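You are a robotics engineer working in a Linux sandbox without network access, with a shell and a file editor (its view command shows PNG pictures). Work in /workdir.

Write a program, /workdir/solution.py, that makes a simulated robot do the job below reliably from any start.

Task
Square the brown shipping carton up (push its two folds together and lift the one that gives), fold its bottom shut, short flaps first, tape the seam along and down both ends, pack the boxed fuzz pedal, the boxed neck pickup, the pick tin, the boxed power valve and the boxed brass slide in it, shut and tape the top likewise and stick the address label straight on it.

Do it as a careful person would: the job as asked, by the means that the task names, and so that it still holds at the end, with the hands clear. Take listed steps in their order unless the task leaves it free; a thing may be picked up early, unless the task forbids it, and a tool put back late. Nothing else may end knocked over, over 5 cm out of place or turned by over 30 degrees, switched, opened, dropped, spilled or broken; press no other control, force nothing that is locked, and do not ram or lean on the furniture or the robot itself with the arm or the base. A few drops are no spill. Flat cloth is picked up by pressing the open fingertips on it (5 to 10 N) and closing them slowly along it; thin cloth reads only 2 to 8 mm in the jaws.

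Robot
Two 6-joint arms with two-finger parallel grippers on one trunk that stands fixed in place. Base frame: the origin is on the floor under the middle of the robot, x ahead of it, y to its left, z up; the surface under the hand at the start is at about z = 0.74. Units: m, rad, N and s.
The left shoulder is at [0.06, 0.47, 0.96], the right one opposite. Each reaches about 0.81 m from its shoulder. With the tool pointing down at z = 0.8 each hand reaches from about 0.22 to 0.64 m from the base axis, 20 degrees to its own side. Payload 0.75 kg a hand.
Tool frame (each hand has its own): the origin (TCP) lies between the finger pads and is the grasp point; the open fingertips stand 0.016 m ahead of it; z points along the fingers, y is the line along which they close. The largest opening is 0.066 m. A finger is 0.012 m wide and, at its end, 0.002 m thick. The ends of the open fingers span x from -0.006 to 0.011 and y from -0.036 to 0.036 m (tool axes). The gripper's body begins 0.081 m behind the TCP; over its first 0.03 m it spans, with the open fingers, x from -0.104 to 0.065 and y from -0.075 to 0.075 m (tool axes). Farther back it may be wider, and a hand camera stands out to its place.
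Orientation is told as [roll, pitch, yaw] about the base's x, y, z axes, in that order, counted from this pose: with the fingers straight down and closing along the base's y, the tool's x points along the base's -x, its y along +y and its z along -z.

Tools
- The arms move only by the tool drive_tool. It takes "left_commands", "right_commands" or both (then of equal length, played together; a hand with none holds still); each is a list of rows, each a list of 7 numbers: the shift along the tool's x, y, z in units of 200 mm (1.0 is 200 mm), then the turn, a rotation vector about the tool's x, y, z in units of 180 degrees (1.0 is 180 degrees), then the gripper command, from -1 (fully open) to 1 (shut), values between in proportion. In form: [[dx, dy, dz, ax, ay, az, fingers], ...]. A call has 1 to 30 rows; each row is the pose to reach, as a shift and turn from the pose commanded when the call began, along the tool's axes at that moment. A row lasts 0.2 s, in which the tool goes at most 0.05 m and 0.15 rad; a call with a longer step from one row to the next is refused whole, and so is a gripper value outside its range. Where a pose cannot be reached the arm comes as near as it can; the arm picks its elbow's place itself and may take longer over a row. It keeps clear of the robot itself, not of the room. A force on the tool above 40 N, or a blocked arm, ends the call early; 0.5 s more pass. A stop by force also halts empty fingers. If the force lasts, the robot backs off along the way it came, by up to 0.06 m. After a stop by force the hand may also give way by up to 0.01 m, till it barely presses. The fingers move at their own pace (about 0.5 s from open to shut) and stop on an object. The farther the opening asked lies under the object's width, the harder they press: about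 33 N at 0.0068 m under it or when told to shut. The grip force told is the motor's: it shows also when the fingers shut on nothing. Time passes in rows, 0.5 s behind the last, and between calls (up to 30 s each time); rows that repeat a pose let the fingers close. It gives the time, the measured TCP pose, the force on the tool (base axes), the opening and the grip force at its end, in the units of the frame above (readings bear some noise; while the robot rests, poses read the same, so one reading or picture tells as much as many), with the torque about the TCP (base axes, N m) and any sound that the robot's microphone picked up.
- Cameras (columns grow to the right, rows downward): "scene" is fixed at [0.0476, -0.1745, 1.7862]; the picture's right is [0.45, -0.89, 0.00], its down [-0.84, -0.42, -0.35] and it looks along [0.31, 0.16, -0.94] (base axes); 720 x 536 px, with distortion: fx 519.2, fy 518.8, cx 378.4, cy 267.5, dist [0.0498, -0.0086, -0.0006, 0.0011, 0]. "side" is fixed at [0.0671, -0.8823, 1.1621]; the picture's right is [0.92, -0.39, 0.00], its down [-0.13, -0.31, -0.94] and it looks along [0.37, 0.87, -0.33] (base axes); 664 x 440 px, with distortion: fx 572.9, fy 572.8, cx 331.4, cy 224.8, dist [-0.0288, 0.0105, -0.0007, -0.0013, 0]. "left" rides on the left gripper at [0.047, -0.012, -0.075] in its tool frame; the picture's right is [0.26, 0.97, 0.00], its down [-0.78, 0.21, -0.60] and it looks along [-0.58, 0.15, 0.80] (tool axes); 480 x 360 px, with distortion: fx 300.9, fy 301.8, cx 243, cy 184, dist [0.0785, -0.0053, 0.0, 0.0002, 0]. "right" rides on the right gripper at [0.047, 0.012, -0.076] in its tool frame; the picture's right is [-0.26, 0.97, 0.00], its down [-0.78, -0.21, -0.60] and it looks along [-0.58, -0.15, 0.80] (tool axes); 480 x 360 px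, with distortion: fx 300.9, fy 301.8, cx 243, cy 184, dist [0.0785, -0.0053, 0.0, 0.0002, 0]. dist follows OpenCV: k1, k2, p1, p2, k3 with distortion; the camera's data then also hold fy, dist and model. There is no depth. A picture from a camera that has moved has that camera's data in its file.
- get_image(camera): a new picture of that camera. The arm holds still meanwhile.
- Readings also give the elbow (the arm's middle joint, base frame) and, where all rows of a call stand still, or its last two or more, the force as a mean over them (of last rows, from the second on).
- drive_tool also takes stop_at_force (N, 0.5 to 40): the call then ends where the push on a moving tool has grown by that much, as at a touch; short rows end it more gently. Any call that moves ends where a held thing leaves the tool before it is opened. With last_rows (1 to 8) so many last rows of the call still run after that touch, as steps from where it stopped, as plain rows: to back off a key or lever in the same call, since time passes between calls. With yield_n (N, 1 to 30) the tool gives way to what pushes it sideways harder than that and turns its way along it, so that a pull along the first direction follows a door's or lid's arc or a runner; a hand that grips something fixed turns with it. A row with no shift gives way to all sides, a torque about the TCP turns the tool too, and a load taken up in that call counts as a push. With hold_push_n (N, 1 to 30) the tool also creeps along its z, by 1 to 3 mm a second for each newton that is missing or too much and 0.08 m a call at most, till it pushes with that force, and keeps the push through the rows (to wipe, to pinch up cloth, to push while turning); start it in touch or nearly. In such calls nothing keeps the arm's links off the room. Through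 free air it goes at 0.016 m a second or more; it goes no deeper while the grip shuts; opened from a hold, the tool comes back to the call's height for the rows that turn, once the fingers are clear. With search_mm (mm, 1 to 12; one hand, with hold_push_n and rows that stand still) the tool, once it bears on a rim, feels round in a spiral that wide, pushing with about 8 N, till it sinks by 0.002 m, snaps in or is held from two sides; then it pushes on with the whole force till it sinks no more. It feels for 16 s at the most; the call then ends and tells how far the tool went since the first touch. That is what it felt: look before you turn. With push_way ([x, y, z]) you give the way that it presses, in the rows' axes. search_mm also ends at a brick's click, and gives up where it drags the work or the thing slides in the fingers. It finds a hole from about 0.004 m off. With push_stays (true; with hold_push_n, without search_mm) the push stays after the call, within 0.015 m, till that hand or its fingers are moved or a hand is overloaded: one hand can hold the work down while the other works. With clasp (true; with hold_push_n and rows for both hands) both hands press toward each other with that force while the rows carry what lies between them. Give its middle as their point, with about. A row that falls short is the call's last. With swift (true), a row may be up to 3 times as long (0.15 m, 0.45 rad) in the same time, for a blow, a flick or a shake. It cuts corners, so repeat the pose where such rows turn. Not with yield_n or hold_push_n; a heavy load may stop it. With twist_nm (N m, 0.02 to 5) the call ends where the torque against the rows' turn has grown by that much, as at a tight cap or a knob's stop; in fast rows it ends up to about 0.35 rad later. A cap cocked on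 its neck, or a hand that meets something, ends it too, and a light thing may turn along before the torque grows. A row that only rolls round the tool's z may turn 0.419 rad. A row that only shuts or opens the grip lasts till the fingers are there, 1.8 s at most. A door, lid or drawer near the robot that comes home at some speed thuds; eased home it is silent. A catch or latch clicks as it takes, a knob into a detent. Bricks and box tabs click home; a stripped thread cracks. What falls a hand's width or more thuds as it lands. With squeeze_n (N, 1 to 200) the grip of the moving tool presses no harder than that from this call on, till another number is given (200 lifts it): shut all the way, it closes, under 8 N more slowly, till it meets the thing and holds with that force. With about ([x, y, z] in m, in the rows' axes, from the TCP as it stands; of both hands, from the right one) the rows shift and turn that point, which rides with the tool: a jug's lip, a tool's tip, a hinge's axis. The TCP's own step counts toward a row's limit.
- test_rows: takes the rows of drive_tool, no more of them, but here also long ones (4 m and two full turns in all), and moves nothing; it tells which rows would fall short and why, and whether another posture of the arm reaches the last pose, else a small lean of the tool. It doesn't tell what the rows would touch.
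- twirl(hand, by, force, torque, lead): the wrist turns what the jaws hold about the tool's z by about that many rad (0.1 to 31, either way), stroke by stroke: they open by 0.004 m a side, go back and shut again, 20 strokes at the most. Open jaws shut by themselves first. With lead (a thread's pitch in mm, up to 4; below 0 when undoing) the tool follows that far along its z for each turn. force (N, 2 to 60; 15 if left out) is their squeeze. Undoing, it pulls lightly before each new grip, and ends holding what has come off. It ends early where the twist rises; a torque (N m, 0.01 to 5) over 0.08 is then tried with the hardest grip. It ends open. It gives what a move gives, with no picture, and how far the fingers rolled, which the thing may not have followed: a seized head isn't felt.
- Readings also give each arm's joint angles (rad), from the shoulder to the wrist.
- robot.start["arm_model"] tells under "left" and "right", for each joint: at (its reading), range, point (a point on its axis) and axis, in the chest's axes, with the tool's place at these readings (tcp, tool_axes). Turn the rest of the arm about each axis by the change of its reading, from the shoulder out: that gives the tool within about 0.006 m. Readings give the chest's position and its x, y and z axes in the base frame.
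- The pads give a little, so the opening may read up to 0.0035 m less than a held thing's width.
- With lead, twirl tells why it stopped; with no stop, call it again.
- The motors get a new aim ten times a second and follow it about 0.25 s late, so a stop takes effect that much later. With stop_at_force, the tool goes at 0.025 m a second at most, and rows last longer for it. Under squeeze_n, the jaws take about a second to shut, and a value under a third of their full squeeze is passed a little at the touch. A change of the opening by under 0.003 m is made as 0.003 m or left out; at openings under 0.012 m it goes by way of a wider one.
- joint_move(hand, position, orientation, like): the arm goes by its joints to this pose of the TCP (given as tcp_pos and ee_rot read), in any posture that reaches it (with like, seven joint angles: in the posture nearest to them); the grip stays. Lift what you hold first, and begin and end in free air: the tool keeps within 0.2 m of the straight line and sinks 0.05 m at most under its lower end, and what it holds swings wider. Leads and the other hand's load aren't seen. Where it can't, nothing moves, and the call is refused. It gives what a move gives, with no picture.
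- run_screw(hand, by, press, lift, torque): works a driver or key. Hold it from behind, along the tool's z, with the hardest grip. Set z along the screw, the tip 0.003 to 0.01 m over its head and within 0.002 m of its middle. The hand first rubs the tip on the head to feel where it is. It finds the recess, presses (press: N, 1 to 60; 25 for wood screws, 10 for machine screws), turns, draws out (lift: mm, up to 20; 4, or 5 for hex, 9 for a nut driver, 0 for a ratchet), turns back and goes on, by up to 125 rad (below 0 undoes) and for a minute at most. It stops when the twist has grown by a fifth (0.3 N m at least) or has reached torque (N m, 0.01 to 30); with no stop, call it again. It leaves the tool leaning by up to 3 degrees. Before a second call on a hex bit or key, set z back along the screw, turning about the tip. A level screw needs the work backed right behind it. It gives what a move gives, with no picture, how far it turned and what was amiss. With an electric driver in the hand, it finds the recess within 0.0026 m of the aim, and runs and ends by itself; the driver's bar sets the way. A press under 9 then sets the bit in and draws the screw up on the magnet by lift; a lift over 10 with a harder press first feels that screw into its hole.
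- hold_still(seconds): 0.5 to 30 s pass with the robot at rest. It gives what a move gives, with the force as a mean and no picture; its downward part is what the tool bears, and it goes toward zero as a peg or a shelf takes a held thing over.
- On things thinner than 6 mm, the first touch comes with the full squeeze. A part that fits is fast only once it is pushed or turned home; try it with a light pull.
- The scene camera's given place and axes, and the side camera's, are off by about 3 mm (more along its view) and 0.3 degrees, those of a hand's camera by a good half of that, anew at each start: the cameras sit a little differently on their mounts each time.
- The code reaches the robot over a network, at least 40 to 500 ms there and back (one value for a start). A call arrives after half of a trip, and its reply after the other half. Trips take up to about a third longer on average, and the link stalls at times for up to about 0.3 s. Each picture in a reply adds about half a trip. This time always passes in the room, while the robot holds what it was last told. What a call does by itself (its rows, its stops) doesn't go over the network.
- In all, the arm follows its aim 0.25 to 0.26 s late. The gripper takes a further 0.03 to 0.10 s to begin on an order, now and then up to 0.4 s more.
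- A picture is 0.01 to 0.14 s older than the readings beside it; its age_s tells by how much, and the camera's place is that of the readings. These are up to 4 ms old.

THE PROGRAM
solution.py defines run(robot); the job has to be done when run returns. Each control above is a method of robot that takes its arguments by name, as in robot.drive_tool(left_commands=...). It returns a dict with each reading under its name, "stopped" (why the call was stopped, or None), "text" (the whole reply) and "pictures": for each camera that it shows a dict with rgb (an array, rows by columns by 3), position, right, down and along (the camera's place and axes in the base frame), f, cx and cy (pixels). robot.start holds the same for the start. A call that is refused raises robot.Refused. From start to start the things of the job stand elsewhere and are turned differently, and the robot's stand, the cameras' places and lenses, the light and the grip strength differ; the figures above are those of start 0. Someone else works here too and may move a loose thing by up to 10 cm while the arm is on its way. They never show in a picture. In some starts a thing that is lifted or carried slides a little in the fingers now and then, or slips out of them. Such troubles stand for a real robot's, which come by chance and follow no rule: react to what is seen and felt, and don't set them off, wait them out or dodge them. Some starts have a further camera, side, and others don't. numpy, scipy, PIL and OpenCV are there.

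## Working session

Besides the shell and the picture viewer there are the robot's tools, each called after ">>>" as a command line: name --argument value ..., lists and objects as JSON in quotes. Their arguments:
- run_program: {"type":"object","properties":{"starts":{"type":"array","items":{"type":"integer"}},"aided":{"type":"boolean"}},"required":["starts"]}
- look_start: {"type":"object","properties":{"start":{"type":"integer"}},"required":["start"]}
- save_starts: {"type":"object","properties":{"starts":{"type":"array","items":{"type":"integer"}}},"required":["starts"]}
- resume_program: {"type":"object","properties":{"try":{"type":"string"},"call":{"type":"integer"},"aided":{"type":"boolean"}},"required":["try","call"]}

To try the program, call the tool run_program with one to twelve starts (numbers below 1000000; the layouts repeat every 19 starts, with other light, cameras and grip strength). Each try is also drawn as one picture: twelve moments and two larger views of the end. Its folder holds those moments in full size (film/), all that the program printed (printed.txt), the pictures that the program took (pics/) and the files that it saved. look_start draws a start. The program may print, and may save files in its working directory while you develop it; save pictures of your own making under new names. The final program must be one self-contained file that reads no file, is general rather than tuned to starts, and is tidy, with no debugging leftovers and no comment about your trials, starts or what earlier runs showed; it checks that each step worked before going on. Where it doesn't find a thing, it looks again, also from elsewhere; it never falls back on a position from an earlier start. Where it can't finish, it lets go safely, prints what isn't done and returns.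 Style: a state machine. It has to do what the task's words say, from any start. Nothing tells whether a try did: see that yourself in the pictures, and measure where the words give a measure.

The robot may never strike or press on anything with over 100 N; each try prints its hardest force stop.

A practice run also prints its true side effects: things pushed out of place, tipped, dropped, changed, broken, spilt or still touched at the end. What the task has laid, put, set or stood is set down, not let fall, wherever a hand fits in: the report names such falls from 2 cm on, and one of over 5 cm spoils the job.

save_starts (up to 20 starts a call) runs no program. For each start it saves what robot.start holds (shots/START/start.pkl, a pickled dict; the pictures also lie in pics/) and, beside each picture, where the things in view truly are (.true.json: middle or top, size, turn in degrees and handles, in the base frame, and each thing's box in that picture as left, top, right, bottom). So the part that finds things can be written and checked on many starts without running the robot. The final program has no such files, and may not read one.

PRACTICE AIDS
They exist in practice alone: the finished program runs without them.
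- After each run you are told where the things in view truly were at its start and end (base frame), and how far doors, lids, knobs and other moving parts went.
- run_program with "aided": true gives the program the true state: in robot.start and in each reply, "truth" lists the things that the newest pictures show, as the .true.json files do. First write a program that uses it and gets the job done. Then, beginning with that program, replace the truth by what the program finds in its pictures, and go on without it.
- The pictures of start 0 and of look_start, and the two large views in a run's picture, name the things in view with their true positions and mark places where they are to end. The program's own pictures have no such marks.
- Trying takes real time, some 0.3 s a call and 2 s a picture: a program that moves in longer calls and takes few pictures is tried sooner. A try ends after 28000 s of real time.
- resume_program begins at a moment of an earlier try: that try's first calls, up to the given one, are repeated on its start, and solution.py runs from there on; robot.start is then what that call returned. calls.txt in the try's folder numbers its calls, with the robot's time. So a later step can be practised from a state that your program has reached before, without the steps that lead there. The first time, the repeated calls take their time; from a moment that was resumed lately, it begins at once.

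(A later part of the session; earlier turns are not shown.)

```bash
cd /workdir && cat src/c_view.py src/d_calib.py exp/dbg.py exp/k.py exp/cal.py build.py dry.py
```

```text
# ---------------------------------------------------------------- cameras

class View:
    """A picture with its camera's calibrated pose."""

    def __init__(self, picture, camera, body):
        self.camera = camera
        self.rgb = np.ascontiguousarray(picture["rgb"])
        self.focal = vec(picture["f"], picture.get("fy", picture["f"]))
        self.centre = vec(picture["cx"], picture["cy"])
        self.dist = np.array(picture.get("dist", np.zeros(5)), float)
        self.given = camera_pose(picture)
        if camera in SIDES:
            arm = body.arms[camera]
            self.on_tool, self.opening = arm.camera, arm.opening
            self.q = arm.solve(self.given @ inv(arm.camera), arm.q)[0]
        self.place(body)

    def place(self, body):
        if self.camera in SIDES:
            arm = body.arms[self.camera]
            self.pose = arm.forward(self.q + arm.offset) @ self.on_tool @ arm.mount
        else:
            self.pose = self.given @ body.scene_fix if self.camera == "scene" else self.given

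    def project(self, points):
        local = apply(inv(self.pose), points)
        depth = np.maximum(local[..., 2], 1e-3)
        x, y = np.clip(local[..., 0] / depth, -2, 2), np.clip(local[..., 1] / depth, -2, 2)
        k1, k2, p1, p2, _ = self.dist
        r = x * x + y * y
        scale = 1 + k1 * r + k2 * r * r
        bent = np.stack([x * scale + 2 * p1 * x * y + p2 * (r + 2 * x * x),
                         y * scale + p1 * (r + 2 * y * y) + 2 * p2 * x * y], -1)
        return bent * self.focal + self.centre

    def local_rays(self, pixels):
        plain = ((np.asarray(pixels, float) - self.centre) / self.focal).reshape(-1, 1, 2)
        plain = cv2.undistortPoints(plain, np.eye(3), self.dist).reshape(-1, 2)
        return unit(np.c_[plain, np.ones(len(plain))])

    def on_level(self, pixels, height):
        rays = self.local_rays(pixels) @ self.pose[:3, :3].T
        return self.pose[:3, 3] + rays * (height - self.pose[2, 3]) / rays[:, 2:]

    def inside(self, pixels, margin=2):
        size = np.array(self.rgb.shape[1::-1])
        return ((pixels >= margin) & (pixels <= size - 1 - margin)).all(-1)

    def free(self):
        """Mask of the pixels that the hand's own fingers leave free."""
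        mask = np.full(self.rgb.shape[:2], 255, np.uint8)
        if self.camera in SIDES:
            to_base = self.pose @ inv(self.on_tool)
            for sign in (1, -1):
                outline = [(x, sign * (self.opening / 2 + y), z)
                           for z, xs, ys in ((0.017, (-0.005, 0.01), (-0.001, 0.004)),
                                             (-0.01, (-0.013, 0.018), (0, 0.012)),
                                             (-0.05, (-0.026, 0.03), (0.002, 0.025)))
                           for x in xs for y in ys]
                hull = cv2.convexHull(self.project(apply(to_base, outline)).astype(np.int32))
                cv2.fillConvexPoly(mask, hull, 0)
            mask = cv2.erode(mask, np.ones((11, 11), np.uint8))
        return mask

    def sample(self, points, image=None):
        """The picture's values at a grid of points."""
        pixels = self.project(points).astype(np.float32)
        return cv2.remap(self.rgb if image is None else image, pixels[..., 0], pixels[..., 1], cv2.INTER_LINEAR)


def level_grid(xs, ys, height):
    x, y = np.meshgrid(xs, ys, indexing="ij")
    return np.stack([x, y, np.full_like(x, height)], -1)


# ---------------------------------------------------------------- calibration

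def features(view):
    """SIFT rays and descriptors, of the picture itself and of its view from straight above."""
    grey = cv2.createCLAHE(2.0, (4, 4)).apply(cv2.cvtColor(view.rgb, cv2.COLOR_RGB2GRAY))
    sift = cv2.SIFT_create(700, contrastThreshold=0.025, enable_precise_upscale=True)
    grid = level_grid(np.arange(0.15, 0.85, 0.0012), np.arange(-0.65, 0.7, 0.0012), TABLE + 0.03)
    mask = cv2.erode(view.sample(grid, view.free()), np.ones((5, 5), np.uint8))
    found = []
    for image, free, rectified in ((grey, view.free(), False), (view.sample(grid, grey), mask, True)):
        keys, descriptors = sift.detectAndCompute(image, free)
        if len(keys) < 2:
            found.append((np.zeros((0, 3)), np.zeros((0, 128), np.float32)))
            continue
        pixels = np.array([key.pt for key in keys])
        if rectified:
            pixels = view.project(grid[0, 0] + 0.0012 * np.c_[pixels[:, ::-1], np.zeros(len(keys))])
        found.append((view.local_rays(pixels), np.sqrt(descriptors / descriptors.sum(1, keepdims=True))))
    return found


def crossing(origin_a, ray_a, origin_b, ray_b):
    """Where two rays pass each other, how far they miss, and their lengths up to there."""
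    normal, base = np.cross(ray_a, ray_b), origin_b - origin_a
    square = np.maximum((normal ** 2).sum(-1), 1e-6)
    far_a = (np.cross(base, ray_b) * normal).sum(-1) / square
    far_b = (np.cross(base, ray_a) * normal).sum(-1) / square
    point = (origin_a + ray_a * far_a[:, None] + origin_b + ray_b * far_b[:, None]) / 2
    return point, (base * normal).sum(-1) / np.sqrt(square), far_a, far_b


def match_views(views):
    """Pairs of rays from two views that show the same spot of the bench."""
    found = [features(view) for view in views]
    pairs = []
    for (i, a), (j, b) in itertools.combinations(enumerate(views), 2):
        for (rays_a, desc_a), (rays_b, desc_b) in zip(found[i], found[j]):
            if min(len(rays_a), len(rays_b)) < 2:
                continue
            distance = np.sqrt(np.maximum(2 - 2 * desc_a @ desc_b.T, 0))
            two = np.partition(distance, 1, axis=1)[:, :2]
            best = distance.argmin(1)
            keep = (two[:, 0] < 0.82 * two[:, 1]) & (distance.argmin(0)[best] == np.arange(len(best)))
            ra, rb = rays_a[keep], rays_b[best[keep]]
            wa, wb = ra @ a.pose[:3, :3].T, rb @ b.pose[:3, :3].T
            point, miss, far_a, far_b = crossing(a.pose[:3, 3], wa, b.pose[:3, 3], wb)
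            good = ((np.abs(miss) < 0.06) & (np.minimum(far_a, far_b) > 0.1) & ((wa * wb).sum(1) < 0.99)
                    & (np.abs(point - (0.5, 0, 0.85)) < (0.4, 0.8, 0.22)).all(1))
            pairs += [(i, j, *u, *v) for u, v in zip(ra[good][:40], rb[good][:40])]
    return np.array(pairs).reshape(-1, 8)


def nudge(values):
    return frame(values[:3], rot(values[3:]))


def calibrate(body, views):
    """Finds the joints' zero errors and the cameras' mounting errors from overlapping pictures."""
    pairs = match_views(views)
    first, second = pairs[:, 0].astype(int), pairs[:, 1].astype(int)
    per_arm = [1.8 * DEG] * 6 + [0.0012] * 3 + [0.2 * DEG] * 3
    spread = np.array(per_arm * 2 + [0.0025, 0.0025, 0.004] + [0.3 * DEG] * 3)

    def misses(scaled):
        values = scaled * spread
        for arm, own in zip(body.arms.values(), (values[:12], values[12:24])):
            arm.offset, arm.mount = own[:6], nudge(own[6:])
        body.scene_fix = nudge(values[24:])
        for view in views:
            view.place(body)
        poses = np.array([view.pose for view in views])
        a, b = poses[first], poses[second]
        _, miss, far_a, far_b = crossing(a[:, :3, 3], np.einsum("nij,nj->ni", a[:, :3, :3], pairs[:, 2:5]),
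                                         b[:, :3, 3], np.einsum("nij,nj->ni", b[:, :3, :3], pairs[:, 5:]))
        return miss / np.hypot(np.clip(far_a, 0.2, 0.6), np.clip(far_b, 0.2, 0.6))

    before = {side: arm.offset.copy() for side, arm in body.arms.items()}
    scaled = np.zeros(len(spread))
    for scale in (0.03, 0.015, 0.008, 0.004, 0.003, 0.003):
        weight = 0.35 / scale / np.sqrt(1 + (misses(scaled) / scale) ** 4)
        scaled = least_squares(lambda s: np.r_[weight * misses(s), s], scaled, max_nfev=3, diff_step=1e-4).x
    agreed = np.abs(misses(scaled)) < 0.006
    for side, arm in body.arms.items():
        arm.aim_q = arm.aim_q + arm.offset - before[side]
    cameras = np.array([view.camera for view in views])
    return {name: int((agreed & ((cameras[first] == name) | (cameras[second] == name))).sum())
            for name in (*SIDES, "scene")}

import pickle,base64,zlib
STATE=None
np.set_printoptions(precision=3,suppress=True,linewidth=200)
def truth(r):
    t=r.get('truth',[]); t=t['things'] if isinstance(t,dict) else t
    return {o['name'].replace('brown shipping carton','c'):o for o in t}
def show(b,tag=''):
    print(tag,'t',b.reply['time_s'],b.reply['stopped'] or '',[k for k in b.reply if 'reach' in k or 'sound' in k or 'short' in k] or '',b.reply.get('sound',''))
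    for a in b.arms.values(): print('    ',a.side,'tip',apply(a.pose,(0,0,TIP)),'lag',((a.aim[:3,3]-a.pose[:3,3])*1e3).round(1),'F',a.force,'gap',a.opening,'q',a.q.round(2))
def angles(b,tag=''):
    T=truth(b.reply);T.update(truth(getattr(b,"seen",{})))
    print('   ',tag,' '.join('%s=%.0f'%(k[2:].replace(' flap','').replace(' bottom','B').replace(' top','T').replace(' wall','W'),o['now']) for k,o in sorted(T.items()) if 'now' in o and abs(o['now'])>.6), '|',*[(T[k].get('centre'),T[k].get('yaw'),T[k].get('tilt')) for k in('c',) if k in T])
def save_state(b,name,extra=None):
    d={s:{k:getattr(a,k) for k in vars(a)} for s,a in b.arms.items()};d['scene_fix']=b.scene_fix;d['extra']=extra
    pickle.dump(d,open(name+'.pkl','wb'));print('STATE',name,'t',b.reply['time_s'])
def load_state(robot):
    d=pickle.loads(zlib.decompress(base64.b64decode(STATE)))
    b=Body.__new__(Body);b.robot=robot;b.arms={}
    for s in SIDES:
        a=Arm.__new__(Arm);a.carry();vars(a).update(d[s]);b.arms[s]=a;setattr(b,s,a)
    b.scene_fix=d['scene_fix'];b.take(robot.start);return b,d['extra']
_look=Body.look
def _l(self,camera):
    r=self.robot.get_image(camera=camera); self.seen=r
    return View(r['pictures'][camera],camera,self)
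Body.look=_l

def cal11(b):
    for a,o in zip(b.arms.values(),([-0.01683, 0.00358, -0.00159, 0.05259, -0.00779, 0.0649],[-0.00156, 0.00447, -0.00142, -0.00363, 0.00589, -0.00877])):
        a.offset=np.array(o);a.resync()
def wrows(a,shifts,g=1):
    R=a.pose[:3,:3]
    return [[*map(float,R.T@np.array(s,float)/.2),0,0,0,g] for s in shifts]
def brief(b,tag=''):
    print(tag,'t',b.reply['time_s'],(b.reply['stopped'] or '')[:70],b.reply.get('sound',''),*['| %s tip %s F %s'%(a.side[0],apply(a.pose,(0,0,TIP)),a.force) for a in b.arms.values()])

def settle(b,n=3,tol=.0008,axes=(1,1,1),**goals):
    for k in range(n):
        errs={s:(g[:3,3]-b.arms[s].pose[:3,3])*axes for s,g in goals.items()}
        if max(norm(e) for e in errs.values())<tol: break
        b.line(**{s:shifted(b.arms[s].aim,e*(norm(e)>=tol)) for s,e in errs.items()})
def tip(a): return apply(a.pose,Z*TIP)
def peek(b,t='',cam='side'): brief(b,t);b.look(cam);angles(b)
_take=Body.take
def _t(self,reply):
    _take(self,reply)
    for k,v in reply.items():
        if not k.startswith(('left_','right_','chest','time_s','text','truth','pictures','stops so far','arm_model','left joints','right joints')) and k!='stopped' and v: print('  !',reply.get('time_s'),k,':',str(v)[:260])
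    return reply
Body.take=_t
def probe(b,side,pose,via=()):
    a=b.arms[side];rows=[]
    for P in (*via,pose):
        q=a.posture(P)
        if q is None: return 'no ik'
        s=inv(a.command)@a.forward(q-a.offset);rows.append([*map(float,s[:3,3]/.2),*map(float,rotvec(s[:3,:3])/np.pi),a.grip])
    return b.robot.test_rows(**{side+'_commands':rows})['text']
def leaning(toward,lean,closing):
    return tool(vec(0,0,0),-Z*np.cos(lean)-toward*np.sin(lean),closing,TIP)
def touching(P,point,normal,g=0):
    half=vec(.006,.002+g/2,0)
    return shifted(P,point-apply(P,Z*TIP)+normal*(np.abs(normal@P[:3,:3])@half))
def on_flap(P,hinge,out,phi,r,lift=0):
    n=out*np.cos(phi)+Z*np.sin(phi)
    return touching(P,hinge+r*(Z*np.cos(phi)-out*np.sin(phi))+n*(.002+lift),n)
def both(b,*P,**k): return b.line([p[0] for p in P],[p[1] for p in P],**k)
def true_stand(b,rim):
    T=truth(b.robot.get_image(camera='scene'));T.update(truth(b.robot.get_image(camera='side')))
    c=T['c'];yaw=c['yaw']*DEG;w=[o['now'] for k,o in T.items() if k in('c left wall','c right wall')];rack=(w[0]-90)*DEG if w else 0
    n=rot(Z*yaw)@vec(-np.sin(-rack),np.cos(rack),0)*1;p=np.array(c['centre'])+.072*rot(Z*yaw)@vec(-np.sin(rack),np.cos(rack),0)
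    return flat_frame(p[0],p[1],rim,yaw+np.pi/2-rack/2*0)
ROLLER=vec(.1415,-.049,0)
HOLD=tool(vec(-.034,-.018,-.024),vec(np.sin(5*DEG),0,-np.cos(5*DEG)),-Y,TIP)
def gun_pose(roller,h,th):
    H=rot(Z*h)@X;D=np.cross(Z,H);x=-Z*np.sin(th)-D*np.cos(th)
    R=np.column_stack([x,np.cross(-H,x),-H]);return frame(roller-R@ROLLER,R)
def gun(b,cams=('side',)):
    for c in cams:
        b.look(c);g=truth(b.seen).get('red tape gun')
        if g and c==cams[0]:
            E=b.right.pose@inv(HOLD);print('    gun',g['centre'],g['yaw'],g['tilt'],g['foot_top_z'],g['handles'][0],'| hand',E[:3,3],round(np.arccos(E[2,2])/DEG),apply(E,(-.093,-.0175,0)),'tq',b.reply['right_ft_torque'],b.right.opening)
        for k,o in truth(b.seen).items():
            if 'tape' in k and k!='red tape gun': print('    ',o)
def corner(S,s,back=0,z=-.022,g=.04,lean=45):
    n=s*unit(S[:3,0]+S[:3,1]);c=apply(S,(s*.074,s*.104,z))
    P=leaning(unit(n+s*Y),lean*DEG,np.cross(Z,n)*s)
    return shifted(P,c-n*(g/2-back-.005)-apply(P,Z*TIP))
def news(b,cams=('side',)):
    for c in cams:
        b.look(c)
        for k,o in truth(b.seen).items():
            if 'tape' in k and k!='red tape gun': print('    ',o)
def roller(b): return apply(b.right.pose@inv(HOLD),ROLLER)
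def seam(S,u,z,th): return gun_pose(apply(S,(0,u,z)),yaw_of(S),th*DEG)@HOLD
def gaze(arm,target,along,dist,up=Z):
    al=unit(along);r=unit(np.cross(al,up));C=frame(target-al*dist,np.column_stack([r,np.cross(al,r),al]));return C@inv(arm.camera)
def hand_points(pose):
    return apply(pose,[(0,.036,.016),(0,-.036,.016),(0,.075,-.09),(0,-.075,-.09),(-.115,0,-.1),(.065,0,-.08),(0,0,-.2)])
def run(robot):
    b=Body(robot);rng=np.random.default_rng(3);views=[]
    b.swing(*[tool(vec(.33,.47*s,1.05),-Z,Y) for s in(1,-1)]);views.append(b.look('scene'))
    plans={}
    for a in b.arms.values():
        L=[]
        while len(L)<16:
            c=[vec(.42,.3*a.sign,.76),vec(.42,.1*a.sign,.76),vec(.66,0,.83)][len(L)%3]
            along=unit(vec(rng.uniform(-.5,1),-a.sign*rng.uniform(-.3,1.5),-rng.uniform(.1,1)))
            Rm=rot(along*rng.uniform(-1.6,1.6))@tool(vec(0,0,0),along,np.cross(Z,along))[:3,:3]
            al=Rm@vec(-.58,0,.8)
            if al[2]>-.35: continue
            P=frame(c-al*rng.uniform(.28,.4)-Rm@vec(.047,0,-.075),Rm);q=a.posture(P)
            if q is None or a.slack(q)<.1 or q[4]<.35 or abs(q[3])>1.9: continue
            H=hand_points(P)
            if H[:,2].min()<.93 or H[:,0].max()>.52 or (H[:,1]*a.sign).min()<.06 or H[:,0].min()<.12: continue
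            L.append(q)
        o=[];cur=a.aim_q
        while L:
            k=int(np.argmin([np.abs(q-cur).max() for q in L]));cur=L.pop(k);o.append(cur)
        plans[a.side]=o
    log=[]
    for ql,qr in zip(plans['left'],plans['right']):
        s=b.swing(ql,qr)
        if s: show(b,s)
        views+= [b.look('left'),b.look('right')]
        log.append({a.side:(a.q,a.aim_q,a.force,np.array(b.reply[a.side+'_ft_torque'])) for a in b.arms.values()})
    pickle.dump(([vars(v) for v in views],log),open('views.pkl','wb'))
import sys,glob,base64,zlib
# usage: build.py [exp.py [state.pkl]]
s=''.join(open(f).read() for f in sorted(glob.glob('src/*.py')))
open('lib.py','w').write(s)
if len(sys.argv)>1:
    s+='\n'+open('exp/dbg.py').read()
    if len(sys.argv)>2: s+='\nSTATE=%r\n'%base64.b64encode(zlib.compress(open(sys.argv[2],'rb').read()))
    s+='\n'+open(sys.argv[1]).read()
open('solution.py','w').write(s)
# dry.py [start] : run solution.py against an ideal kinematic robot (no contacts)
import pickle,sys,io,contextlib,traceback,os
import numpy as np
from scipy.spatial.transform import Rotation
ns={};exec(compile(open('solution.py').read(),'solution.py','exec'),ns)
st=pickle.load(open('shots/%s/start.pkl'%(sys.argv[1] if len(sys.argv)>1 else 11),'rb'))
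class Fake:
    Refused=Exception
    def __init__(s):
        s.arms={k:ns['Arm'](st,k) for k in ns['SIDES']};s.t=0;s.g={k:.066 for k in s.arms};s.minq4=9;s.calls=0
        if ns.get('STATE'):
            import zlib,base64;d=pickle.loads(zlib.decompress(base64.b64decode(ns['STATE'])))
            for k,a in s.arms.items(): a.q=d[k]['q'];s.g[k]=d[k]['opening']
        s.start={**st,**s.reply()}
    def reply(s):
        r={'stopped':None,'time_s':round(s.t,1),'text':''}
        for k,a in s.arms.items():
            P=a.forward(a.q);r[k+'_tcp_pos']=P[:3,3];r[k+'_ee_rot']=Rotation.from_matrix(P[:3,:3]@np.diag([-1.,1,-1])).as_euler('xyz')
            r[k+'_joint angles']=np.insert(a.q,2,0);r[k+'_ft_force']=np.zeros(3);r[k+'_finger_gap']=s.g[k];r[k+'_grasp_force']=0;r[k+'_ft_torque']=np.zeros(3)
        return r
    def drive_tool(s,left_commands=None,right_commands=None,**o):
        s.calls+=1
        for k,rows in(('left',left_commands),('right',right_commands)):
            if not rows: continue
            a=s.arms[k];P=a.forward(a.q);m=9;j=0
            for r in rows:
                q,e=a.solve(P@ns['frame'](np.array(r[:3])*.2,ns['rot'](np.array(r[3:6])*np.pi)),a.q);j=max(j,abs(q-a.q).max());a.q=q;s.g[k]=(1-r[6])*.033;m=min(m,abs(q[4]))
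            if m<.25 or j>.5: print('call',s.calls,k,'near singular: q4 %.0f jump %.0f'%(m*57.3,j*57.3),(a.q*57.3).round(),file=sys.stderr)
            n=len(rows)
        s.t+=n*.2+.7;return s.reply()
    def get_image(s,camera): return {'pictures':{camera:st['pictures'].get(camera,st['pictures']['scene'])},'truth':[dict(name='brown shipping carton',**eval(os.environ.get("C","dict(centre=[.312,-.07,.861],yaw=-86)"),{"calls":s.calls}))]}
    def test_rows(s,**k): return {'text':''}
    def hold_still(s,seconds): return s.reply()
f=Fake();os.chdir('v')
try:
    with contextlib.redirect_stdout(io.StringIO()): ns['run'](f)
    print('dry ok: %.0f s, %d calls'%(f.t,f.calls))
except Exception:
    print(''.join(traceback.format_exc().splitlines(True)[-9:]));print({k:(a.q*57.3).round() for k,a in f.arms.items()})
```

```bash
cd /workdir && for f in s1 s3 f2 t1 t10 t13; do echo "#### $f"; cat exp/$f.py; done
```

```text
#### s1

def tip(a): return apply(a.pose,Z*TIP)
def run(robot):
    b=Body(robot);cal11(b)
    C=flat_frame(.384,.023,TABLE,-85*DEG);u,v=C[:3,0],C[:3,1]
    def H(uu,zz,lean,g=0):
        P=tool(apply(C,(uu,0,zz)),-Z*np.cos(lean*DEG)+u*np.sin(lean*DEG),-u,TIP)
        return shifted(P,P[:3,1]*g/2)
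    def look(t=''): brief(b,t);b.look('side');angles(b)
    b.swing(H(-.112,.12,25),H(.25,.12,-15),grips=dict(left=1,right=1))
    b.line(H(-.112,.06,25),H(.25,.06,-15),speed=.1,free=True)
    b.line(H(-.112,.01,25),H(.25,.01,-15),speed=.1,free=True)
    b.line(H(-.112,-.003,25),H(.25,-.003,-15),speed=.03);brief(b,'table')
    zl,zr=(tip(a)[2]-TABLE for a in b.arms.values())
    zl+=.0012;zr+=.0078;g=.026
    b.line(H(-.112,zl+.004,25),H(.25,zr+.012,-15),speed=.05,free=True)
    b.line(H(-.108,zl+.003,25),H(.247,zr+.008,-15,g),speed=.05,free=True,grips=dict(right=grip_for(g)))
    b.line(H(-.107,zl,25),H(.246,zr,-15,g),speed=.02,free=True)
    b.settle(.0007);g=b.right.opening
    b.line(H(-.100,zl,25),H(.236,zr,-15,g),speed=.02);brief(b,'touch')
    ul=apply(inv(C),tip(b.left))[0];ur=apply(inv(C),apply(b.right.pose,(0,-g/2,TIP)))[0];print(ul,ur,g)
    def go(th,F,rl=-15,down=0):
        t=th*DEG;sh=.12*(1-np.cos(t));lean=np.interp(th,(50,88),(25,44))
        d=unit(vec(.2+.14*np.cos(t),.14*np.sin(t)))*F
        return b.line(H(ul+sh,zl,lean),H(ur+sh-.14*(1-np.cos(t)),zr+.14*np.sin(t)-.005,rl,g),speed=.08,rows=3,pushes=dict(left=u*d[0]-Z*1,right=-u*d[0]-Z*(d[1]+down)))
    for th,F in((2,8),(4,15),(7,17),(11,17),(16,14),(23,11),(32,8),(45,6),(60,5),(75,4),(90,4)):
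        if go(th,F): return look('stop')
        if th in(11,90): look(th)
    top=H(ur-.02,zr+.139,4,g)
    b.line(right=top,rows=5,pushes=dict(right=-Z*7-u*1));look('press')
    b.line(left=shifted(b.left.aim,-u*.02+Z*.03),free=True);look('left off')
    save_state(b,'s1',dict(C=C))
    b.look('scene');angles(b)
#### s3
def clasp_pose(s,alpha=42*DEG,g=0):
    P=tool(vec(0,0,0),vec(0,-s*np.cos(alpha),-np.sin(alpha)),s*X)
    return P@frame((.006,0,-TIP))
def run(robot):
    b=Body(robot);cal11(b)
    C=flat_frame(.384,.023,TABLE,-85*DEG);u,v=C[:3,0],C[:3,1]
    def H(uu,zz,lean,g=0):
        P=tool(apply(C,(uu,0,zz)),-Z*np.cos(lean*DEG)+u*np.sin(lean*DEG),-u,TIP)
        return shifted(P,P[:3,1]*g/2)
    b.swing(H(-.112,.12,25),H(.25,.12,-15),grips=dict(left=1,right=1))
    b.line(H(-.112,.06,25),H(.25,.06,-15),speed=.1,free=True)
    b.line(H(-.112,.01,25),H(.25,.01,-15),speed=.1,free=True)
    b.line(H(-.112,-.003,25),H(.25,-.003,-15),speed=.03)
    zl,zr=(tip(a)[2]-TABLE for a in b.arms.values())
    zl+=.0012;zr+=.0078;g=.026
    b.line(H(-.112,zl+.004,25),H(.25,zr+.012,-15),speed=.05,free=True)
    b.line(H(-.108,zl+.003,25),H(.247,zr+.008,-15,g),speed=.05,free=True,grips=dict(right=grip_for(g)))
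    b.line(H(-.107,zl,25),H(.246,zr,-15,g),speed=.02,free=True)
    b.settle(.0007);g=b.right.opening
    b.line(H(-.100,zl,25),H(.236,zr,-15,g),speed=.02)
    ul=apply(inv(C),tip(b.left))[0];ur=apply(inv(C),apply(b.right.pose,(0,-g/2,TIP)))[0]
    def at(th,sh=None):
        t=th*DEG;lean=np.interp(th,(55,88),(25,42)) if sh is None else 42
        sh=.11*(1-np.cos(t)) if sh is None else sh
        return H(ul+sh,zl+np.interp(th,(16,45),(0,.004)),lean),H(ur+sh-.14*(1-np.cos(t)),zr+.14*np.sin(t)-.005,-15,g)
    for th,F in((2,8),(4,15),(7,17),(11,17),(16,14),(23,11),(32,8),(45,6),(60,4),(75,3),(88,3)):
        d=unit(vec(.2+.14*np.cos(th*DEG),.14*np.sin(th*DEG)))*F
        if b.line(*at(th),speed=.08,rows=3,pushes=dict(left=u*d[0],right=-u*d[0]-Z*d[1])): return peek(b,'stop')
    peek(b,'90');sh=.11*(1-np.cos(88*DEG))
    A=C@frame((apply(inv(C),tip(b.left))[0]+.003,0,.002),rot(Z*np.pi/2))   # origin at the bottom left corner, x ahead, y left
    y=A[:3,1]
    def CL(s,th,out=0,up=0):
        t=th*DEG;r=np.interp(th,(60,100),(.0135,.021)) if s>0 else .112
        p=vec(-.01,-.204*(s<0)-r*np.cos(t),r*np.sin(t))+s*.002*vec(0,np.sin(t),np.cos(t))
        return A@frame(p+(0,s*out,up))@clasp_pose(s,g=.054)
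    top=H(ur+sh-.14+.003,zr+.139,4,g);press=dict(right=-Z*7)
    b.line(right=top,rows=5,pushes=press)
    b.line(left=[shifted(b.left.aim,y*.03+Z*.04),CL(1,90,.05,.04)],grips=dict(left=grip_for(.054)),free=True);peek(b,'left off')
    b.line(right=shifted(top,y*.03-Z*.002),speed=.05,pushes=dict(right=-Z*7+y*2));peek(b,'over')
    b.line(right=top,speed=.05,pushes=press);peek(b,'back')
    b.line(left=[CL(1,90,.02,-.002),CL(1,90,.001,-.004)],speed=.06,free=True);peek(b,'left in')
    b.line(right=[shifted(at(t,sh)[1],Z*z) for t,z in((75,.005),(60,.008),(50,.03))],speed=.08);peek(b,'let go')
    save_state(b,'s3a')
    b.line(right=[shifted(b.right.aim,u*.03+Z*.01),CL(-1,48,.025,.04)],grips=dict(right=grip_for(.054)),free=True)
    b.line(right=CL(-1,48,.02),speed=.08,free=True);peek(b,'pre')
    d=unit(CL(-1,100)[:3,3]-CL(1,100)[:3,3])
    for ts in((48,60),(70,80),(90,)):
        if b.line([CL(1,max(t,80),0,-.003) for t in ts],[CL(-1,t) for t in ts],speed=.06,pushes=dict(left=d*2,right=-d*2)): return
        peek(b,ts)
    if b.line(CL(1,100),CL(-1,100),speed=.04,rows=4,pushes=dict(left=d*6,right=-d*6)): return
    peek(b,'100')
    c0=apply(A,(0,-.09,.07));c1=vec(.38,-.03,0)
    def T(gam,up=.015):
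        gam*=DEG;p=c0+(c1-c0)*gam/(90*DEG);p[2]=TABLE+.121*np.sin(gam)+.072*np.cos(gam)+up
        return [shifted(turned(CL(s,100),y*gam,c0),p-c0) for s in(1,-1)],dict(left=rot(y*gam)@d*6,right=rot(y*gam)@d*-6)
    for gam in(0,30,60,90):
        P,f=T(gam);b.line(*P,speed=.12,pushes=f);peek(b,gam)
    P,f=T(90,-.002);b.line(*P,speed=.04,pushes=f);peek(b,'down')
    b.line(shifted(P[0],y*.045),shifted(P[1],-y*.045),speed=.05,free=True);peek(b,'released');save_state(b,'s3');peek(b,'','scene')
#### f2
def run(robot):
    b,e=load_state(robot)
    W=flat_frame(.397,-.088,TABLE,1*DEG);x,y=W[:3,0],W[:3,1]
    b.line(left=[shifted(b.left.aim,y*.08+Z*.1),tool(vec(.36,.25,.98),-Z,Y)],free=True)
    P0=b.right.aim
    def at(th): return shifted(P0,y*.14*(np.cos(88*DEG)-np.cos(th*DEG))+Z*.14*(np.sin(th*DEG)-1))
    def lean(P,a): return turned(P,x*a*DEG,apply(P,Z*TIP))
    for th in(100,112,124,136):
        if b.line(right=[lean(at(th-6),(th-94)*.5),lean(at(th),(th-88)*.5)],speed=.06,pushes=dict(right=-Z*3+y*2)): break
        peek(b,th)
    b.line(right=[shifted(b.right.pose,Z*.03-y*.02),shifted(b.right.pose,Z*.09-y*.1)],speed=.05);peek(b,'off')
    robot.hold_still(seconds=15);peek(b,'later')
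    save_state(b,'f2')
#### t1
def prongs(c,a,w,beta,tilt=15*DEG):
    out=[]
    for s in(1,-1):
        P=tool(c+s*(w+.006*np.sin(tilt))*a,-s*a*np.cos(tilt)-Z*np.sin(tilt),np.cross(a,Z)*s,TIP)
        if P[2,0]>0: P=P@frame(axes=rot(Z*np.pi))
        out.append(turned(P,a*beta,c))
    return out
def run(robot):
    b,e=load_state(robot)
    a=rot(Z*2*DEG)@Y;f=np.cross(a,Z)
    c=vec(.399,-.051,.742+.1)-a*.019
    hi=prongs(c+Z*.1,a,.15,-45*DEG)
    up=prongs(c+Z*.2,a,.2,-45*DEG)
    b.line(right=tool(vec(.36,-.3,1.02),-Z,Y),left=tool(vec(.33,.25,1.02),-Z,Y),free=True)
    b.swing(*[arm.posture(p,-1) for arm,p in zip(b.arms.values(),up)],grips=dict(left=-1,right=-1));show(b,'flipped')
    b.line(*hi,free=True)
    b.line(*prongs(c,a,.125,-45*DEG),free=True);b.settle();peek(b,'pre')
    b.line(*prongs(c,a,.104,-45*DEG),speed=.03,pushes=dict(left=-a*2,right=a*2));peek(b,'touch')
    F=dict(left=-a*6,right=a*6)
    b.line(*prongs(c,a,.104,-45*DEG),rows=3,pushes=F);peek(b,'clasp')
    def T(g,up=.015):
        g*=DEG;m=vec(.39,c[1],TABLE+.121*np.sin(g)+.074*np.cos(g)+up)
        return prongs(m+rot(a*g)@Z*.028,a,.104,g-45*DEG)
    for gs in((0,),(15,30,45),(60,75,90)):
        P=[T(g) for g in gs];b.line([p[0] for p in P],[p[1] for p in P],speed=.15,pushes=F);peek(b,gs)
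    P=T(90,-.002);b.line(*P,speed=.04,pushes=F);peek(b,'down')
    b.line(shifted(P[0],a*.03),shifted(P[1],-a*.03),speed=.05,free=True);peek(b,'released');save_state(b,'t1');peek(b,'','scene')
#### t10
def leaning(toward,lean,closing):
    return tool(vec(0,0,0),-Z*np.cos(lean)-toward*np.sin(lean),closing,TIP)
def touching(P,point,normal,g=0):
    half=vec(.006,.002+g/2,0)
    return shifted(P,point-apply(P,Z*TIP)+normal*(np.abs(normal@P[:3,:3])@half))
def on_flap(P,hinge,out,phi,r,lift=0):
    n=out*np.cos(phi)+Z*np.sin(phi)
    return touching(P,hinge+r*(Z*np.cos(phi)-out*np.sin(phi))+n*(.002+lift),n)
def both(b,*P,**k): return b.line([p[0] for p in P],[p[1] for p in P],**k)
def true_stand(b,rim):
    T=truth(b.robot.get_image(camera='scene'));T.update(truth(b.robot.get_image(camera='side')))
    c=T['c'];yaw=c['yaw']*DEG;w=[o['now'] for k,o in T.items() if k in('c left wall','c right wall')];rack=(w[0]-90)*DEG if w else 0
    n=rot(Z*yaw)@vec(-np.sin(-rack),np.cos(rack),0)*1;p=np.array(c['centre'])+.072*rot(Z*yaw)@vec(-np.sin(rack),np.cos(rack),0)
    return flat_frame(p[0],p[1],rim,yaw+np.pi/2-rack/2*0)
ROLLER=vec(.1415,-.049,0)
HOLD=tool(vec(-.034,-.018,-.024),vec(np.sin(5*DEG),0,-np.cos(5*DEG)),-Y,TIP)
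def gun_pose(roller,h,th):
    H=rot(Z*h)@X;D=np.cross(Z,H);x=-Z*np.sin(th)-D*np.cos(th)
    R=np.column_stack([x,np.cross(-H,x),-H]);return frame(roller-R@ROLLER,R)
def gun(b,cams=('side',)):
    for c in cams:
        b.look(c);g=truth(b.seen).get('red tape gun')
        if g and c==cams[0]:
            E=b.right.pose@inv(HOLD);print('    gun',g['centre'],g['yaw'],g['tilt'],g['foot_top_z'],g['handles'][0],'| hand',E[:3,3],round(np.arccos(E[2,2])/DEG),apply(E,(-.093,-.0175,0)),'tq',b.reply['right_ft_torque'],b.right.opening)
        for k,o in truth(b.seen).items():
            if 'tape' in k and k!='red tape gun': print('    ',o)
def run(robot):
    b,e=load_state(robot)
    S=true_stand(b,.912);f,a=S[:3,0],S[:3,1]
    def F(phi,lift=0,r=.055): return [on_flap(leaning(s*a,30*DEG,a),apply(S,(.008,s*.102,-.004)),s*a,phi*DEG,r,lift) for s in(1,-1)]
    b.line(shifted(b.left.aim,Z*.15+a*.05),shifted(b.right.aim,Z*.15-a*.05),free=True)
    b.swing(*[shifted(p,Z*.05) for p in F(0,.08)],grips=dict(left=1,right=1))
    both(b,F(0,.03),free=True);b.settle()
    both(b,*[F(p,0,.055-.015*p/120) for p in range(0,121,15)],speed=.08,pushes=dict(left=-Z*3,right=-Z*3))
    b.line([F(90,.002,.045)[0],F(55,.02,.05)[0]],F(105,0,.042)[1],speed=.12,pushes=dict(right=-Z*3));peek(b,'held')
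    S=true_stand(b,.912);f,a=S[:3,0],S[:3,1]
    def I(psi,z,back=0):
        P=touching(leaning(a,35*DEG,-f),apply(S,(-.072,.068,z)),Z);return turned(P,a*psi*DEG,apply(S,(-.072,0,-.002)))@frame((0,0,-back))
    def K(phi,lift=0,y=-.05): return touching(leaning(-a,30*DEG,f),apply(S,(-.072+.068*np.sin(phi*DEG)-.002,y,.058*np.cos(phi*DEG)+.002+lift)),Z)
    g=grip_for
    b.line(left=[shifted(F(55,.02,.05)[0],a*.06),shifted(I(0,.05),a*.07),I(0,.045)],grips=dict(left=g(.03)),free=True);b.settle(sides=['left'])
    down=dict(left=-Z*4)
    b.line(left=I(0,-.007),speed=.06,pushes=down);peek(b,'down')
    b.line(left=[I(12,-.007),I(25,-.007)],speed=.08,grips=dict(left=[g(.02),g(.014)]),pushes=down);peek(b,'25')
    b.line(left=I(27,-.006),rows=5,grips=dict(left=1),pushes=down,squeeze_n=20);peek(b,'pinch')
    b.line(left=[I(40,-.006),I(52,-.006)],speed=.08,pushes=down);peek(b,'52');save_state(b,'t10a',S)
    b.line(right=[F(90,.01,.042)[1],shifted(F(90,.07,.042)[1],-a*.03),K(48,.05,-.1),K(48,.035)],grips=dict(right=g(.028)),free=True);b.settle(sides=['right'])
    b.line(right=K(48,.003),speed=.05);peek(b,'over')
    b.line(right=K(50),rows=4,grips=dict(right=g(.014)),pushes=dict(right=-Z*4));peek(b,'fork')
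    b.line(left=I(50,-.006)@frame((0,.006,0)),rows=4,grips=dict(left=g(.02)));peek(b,'open')
    b.line(left=I(50,-.006,.09)@frame((0,.003,0)),speed=.06);peek(b,'out')
    b.line(right=[K(p) for p in(60,70,80,92)],speed=.06,pushes=dict(right=-Z*8));peek(b,'A90');save_state(b,'t10b',S)
    b.line(right=[K(75),K(60),K(45),K(45,.04)],speed=.08,free=True);peek(b,'off');save_state(b,'t10c',S)
#### t13
def leaning(toward,lean,closing):
    return tool(vec(0,0,0),-Z*np.cos(lean)-toward*np.sin(lean),closing,TIP)
def touching(P,point,normal,g=0):
    half=vec(.006,.002+g/2,0)
    return shifted(P,point-apply(P,Z*TIP)+normal*(np.abs(normal@P[:3,:3])@half))
def on_flap(P,hinge,out,phi,r,lift=0):
    n=out*np.cos(phi)+Z*np.sin(phi)
    return touching(P,hinge+r*(Z*np.cos(phi)-out*np.sin(phi))+n*(.002+lift),n)
def both(b,*P,**k): return b.line([p[0] for p in P],[p[1] for p in P],**k)
def true_stand(b,rim):
    T=truth(b.robot.get_image(camera='scene'));T.update(truth(b.robot.get_image(camera='side')))
    c=T['c'];yaw=c['yaw']*DEG;w=[o['now'] for k,o in T.items() if k in('c left wall','c right wall')];rack=(w[0]-90)*DEG if w else 0
    n=rot(Z*yaw)@vec(-np.sin(-rack),np.cos(rack),0)*1;p=np.array(c['centre'])+.072*rot(Z*yaw)@vec(-np.sin(rack),np.cos(rack),0)
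    return flat_frame(p[0],p[1],rim,yaw+np.pi/2-rack/2*0)
ROLLER=vec(.1415,-.049,0)
HOLD=tool(vec(-.034,-.018,-.024),vec(np.sin(5*DEG),0,-np.cos(5*DEG)),-Y,TIP)
def gun_pose(roller,h,th):
    H=rot(Z*h)@X;D=np.cross(Z,H);x=-Z*np.sin(th)-D*np.cos(th)
    R=np.column_stack([x,np.cross(-H,x),-H]);return frame(roller-R@ROLLER,R)
def gun(b,cams=('side',)):
    for c in cams:
        b.look(c);g=truth(b.seen).get('red tape gun')
        if g and c==cams[0]:
            E=b.right.pose@inv(HOLD);print('    gun',g['centre'],g['yaw'],g['tilt'],g['foot_top_z'],g['handles'][0],'| hand',E[:3,3],round(np.arccos(E[2,2])/DEG),apply(E,(-.093,-.0175,0)),'tq',b.reply['right_ft_torque'],b.right.opening)
        for k,o in truth(b.seen).items():
            if 'tape' in k and k!='red tape gun': print('    ',o)
def corner(S,s,back=0,z=-.022,g=.04,lean=45):
    n=s*unit(S[:3,0]+S[:3,1]);c=apply(S,(s*.074,s*.104,z))
    P=leaning(unit(n+s*Y),lean*DEG,np.cross(Z,n)*s)
    return shifted(P,c-n*(g/2-back-.005)-apply(P,Z*TIP))
def run(robot):
    b,S=load_state(robot);g=grip_for
    S=true_stand(b,.912);f,a=S[:3,0],S[:3,1]
    def P(z): return touching(leaning(a,25*DEG,a),apply(S,(-.035,.045,z)),Z)
    b.line(left=[shifted(b.left.aim,Z*.04),P(.04)],grips=dict(left=1),free=True);b.settle(sides=['left'])
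    b.line(left=P(0),speed=.06,pushes=dict(left=-Z*8));peek(b,'Lon')
    def K(phi,lift=0,y=-.04,r=.057):
        c,s=np.cos(phi*DEG),np.sin(phi*DEG)
        return touching(leaning(-a,35*DEG,f),apply(S,(.072-r*s+.002*c-.014,y,r*c+.002*s+lift)),Z)
    b.line(right=[shifted(b.right.aim,Z*.09),K(-8,.04),K(-8,.03)],grips=dict(right=g(.028)),free=True);b.settle(sides=['right'])
    b.line(right=K(-8),speed=.06);peek(b,'fork')
    b.line(right=[K(p) for p in(0,15,30)],speed=.06,pushes=dict(right=-f*4));peek(b,'B30')
    b.line(right=[K(p) for p in(45,60)],speed=.06,pushes=dict(right=-f*3-Z*4));peek(b,'B60')
    b.line(right=[K(p) for p in(75,90)],speed=.06,pushes=dict(right=-Z*7));peek(b,'B90')
    b.line([shifted(b.left.aim,Z*.03-f*.01),shifted(b.left.aim,Z*.06-f*.03),shifted(b.left.aim,Z*.1+a*.1)],[K(60,.003),K(40,.02),K(40,.06,-.14)],speed=.1,free=True);peek(b,'off')
    S=true_stand(b,.912)
    b.swing(*[shifted(corner(S,s,.05),Z*.06) for s in(1,-1)],grips=dict(left=g(.04),right=g(.04)))
    both(b,[corner(S,s,.025) for s in(1,-1)],free=True);b.settle()
    both(b,[corner(S,s,-.001) for s in(1,-1)],speed=.05);peek(b,'caught')
    G=flat_frame(.39,0,.912,65*DEG)
    for ts in((.125,.25,.375,.5),(.625,.75,.875,1)):
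        both(b,*[[corner(blend(S,G,t),s,-.001) for s in(1,-1)] for t in ts],speed=.12);peek(b,'yaw')
    both(b,[corner(G,s,.03) for s in(1,-1)],[shifted(corner(G,s,.05),Z*.12) for s in(1,-1)],free=True);peek(b,'free')
    S=true_stand(b,.912);f,a=S[:3,0],S[:3,1];print(S[:3,3],yaw_of(S)/DEG);save_state(b,'t13a',S)
    def A(z): return touching(leaning(a,42*DEG,f),apply(S,(0,.075,z)),Z)
    b.swing(left=[shifted(A(.14),a*.03),A(.07)],grips=dict(left=-1));b.settle(sides=['left'])
    b.line(left=[A(.04),A(0)],speed=.06,grips=dict(left=[-1,g(.04)]),pushes=dict(left=-Z*8));peek(b,'held');save_state(b,'t13b',S)
```

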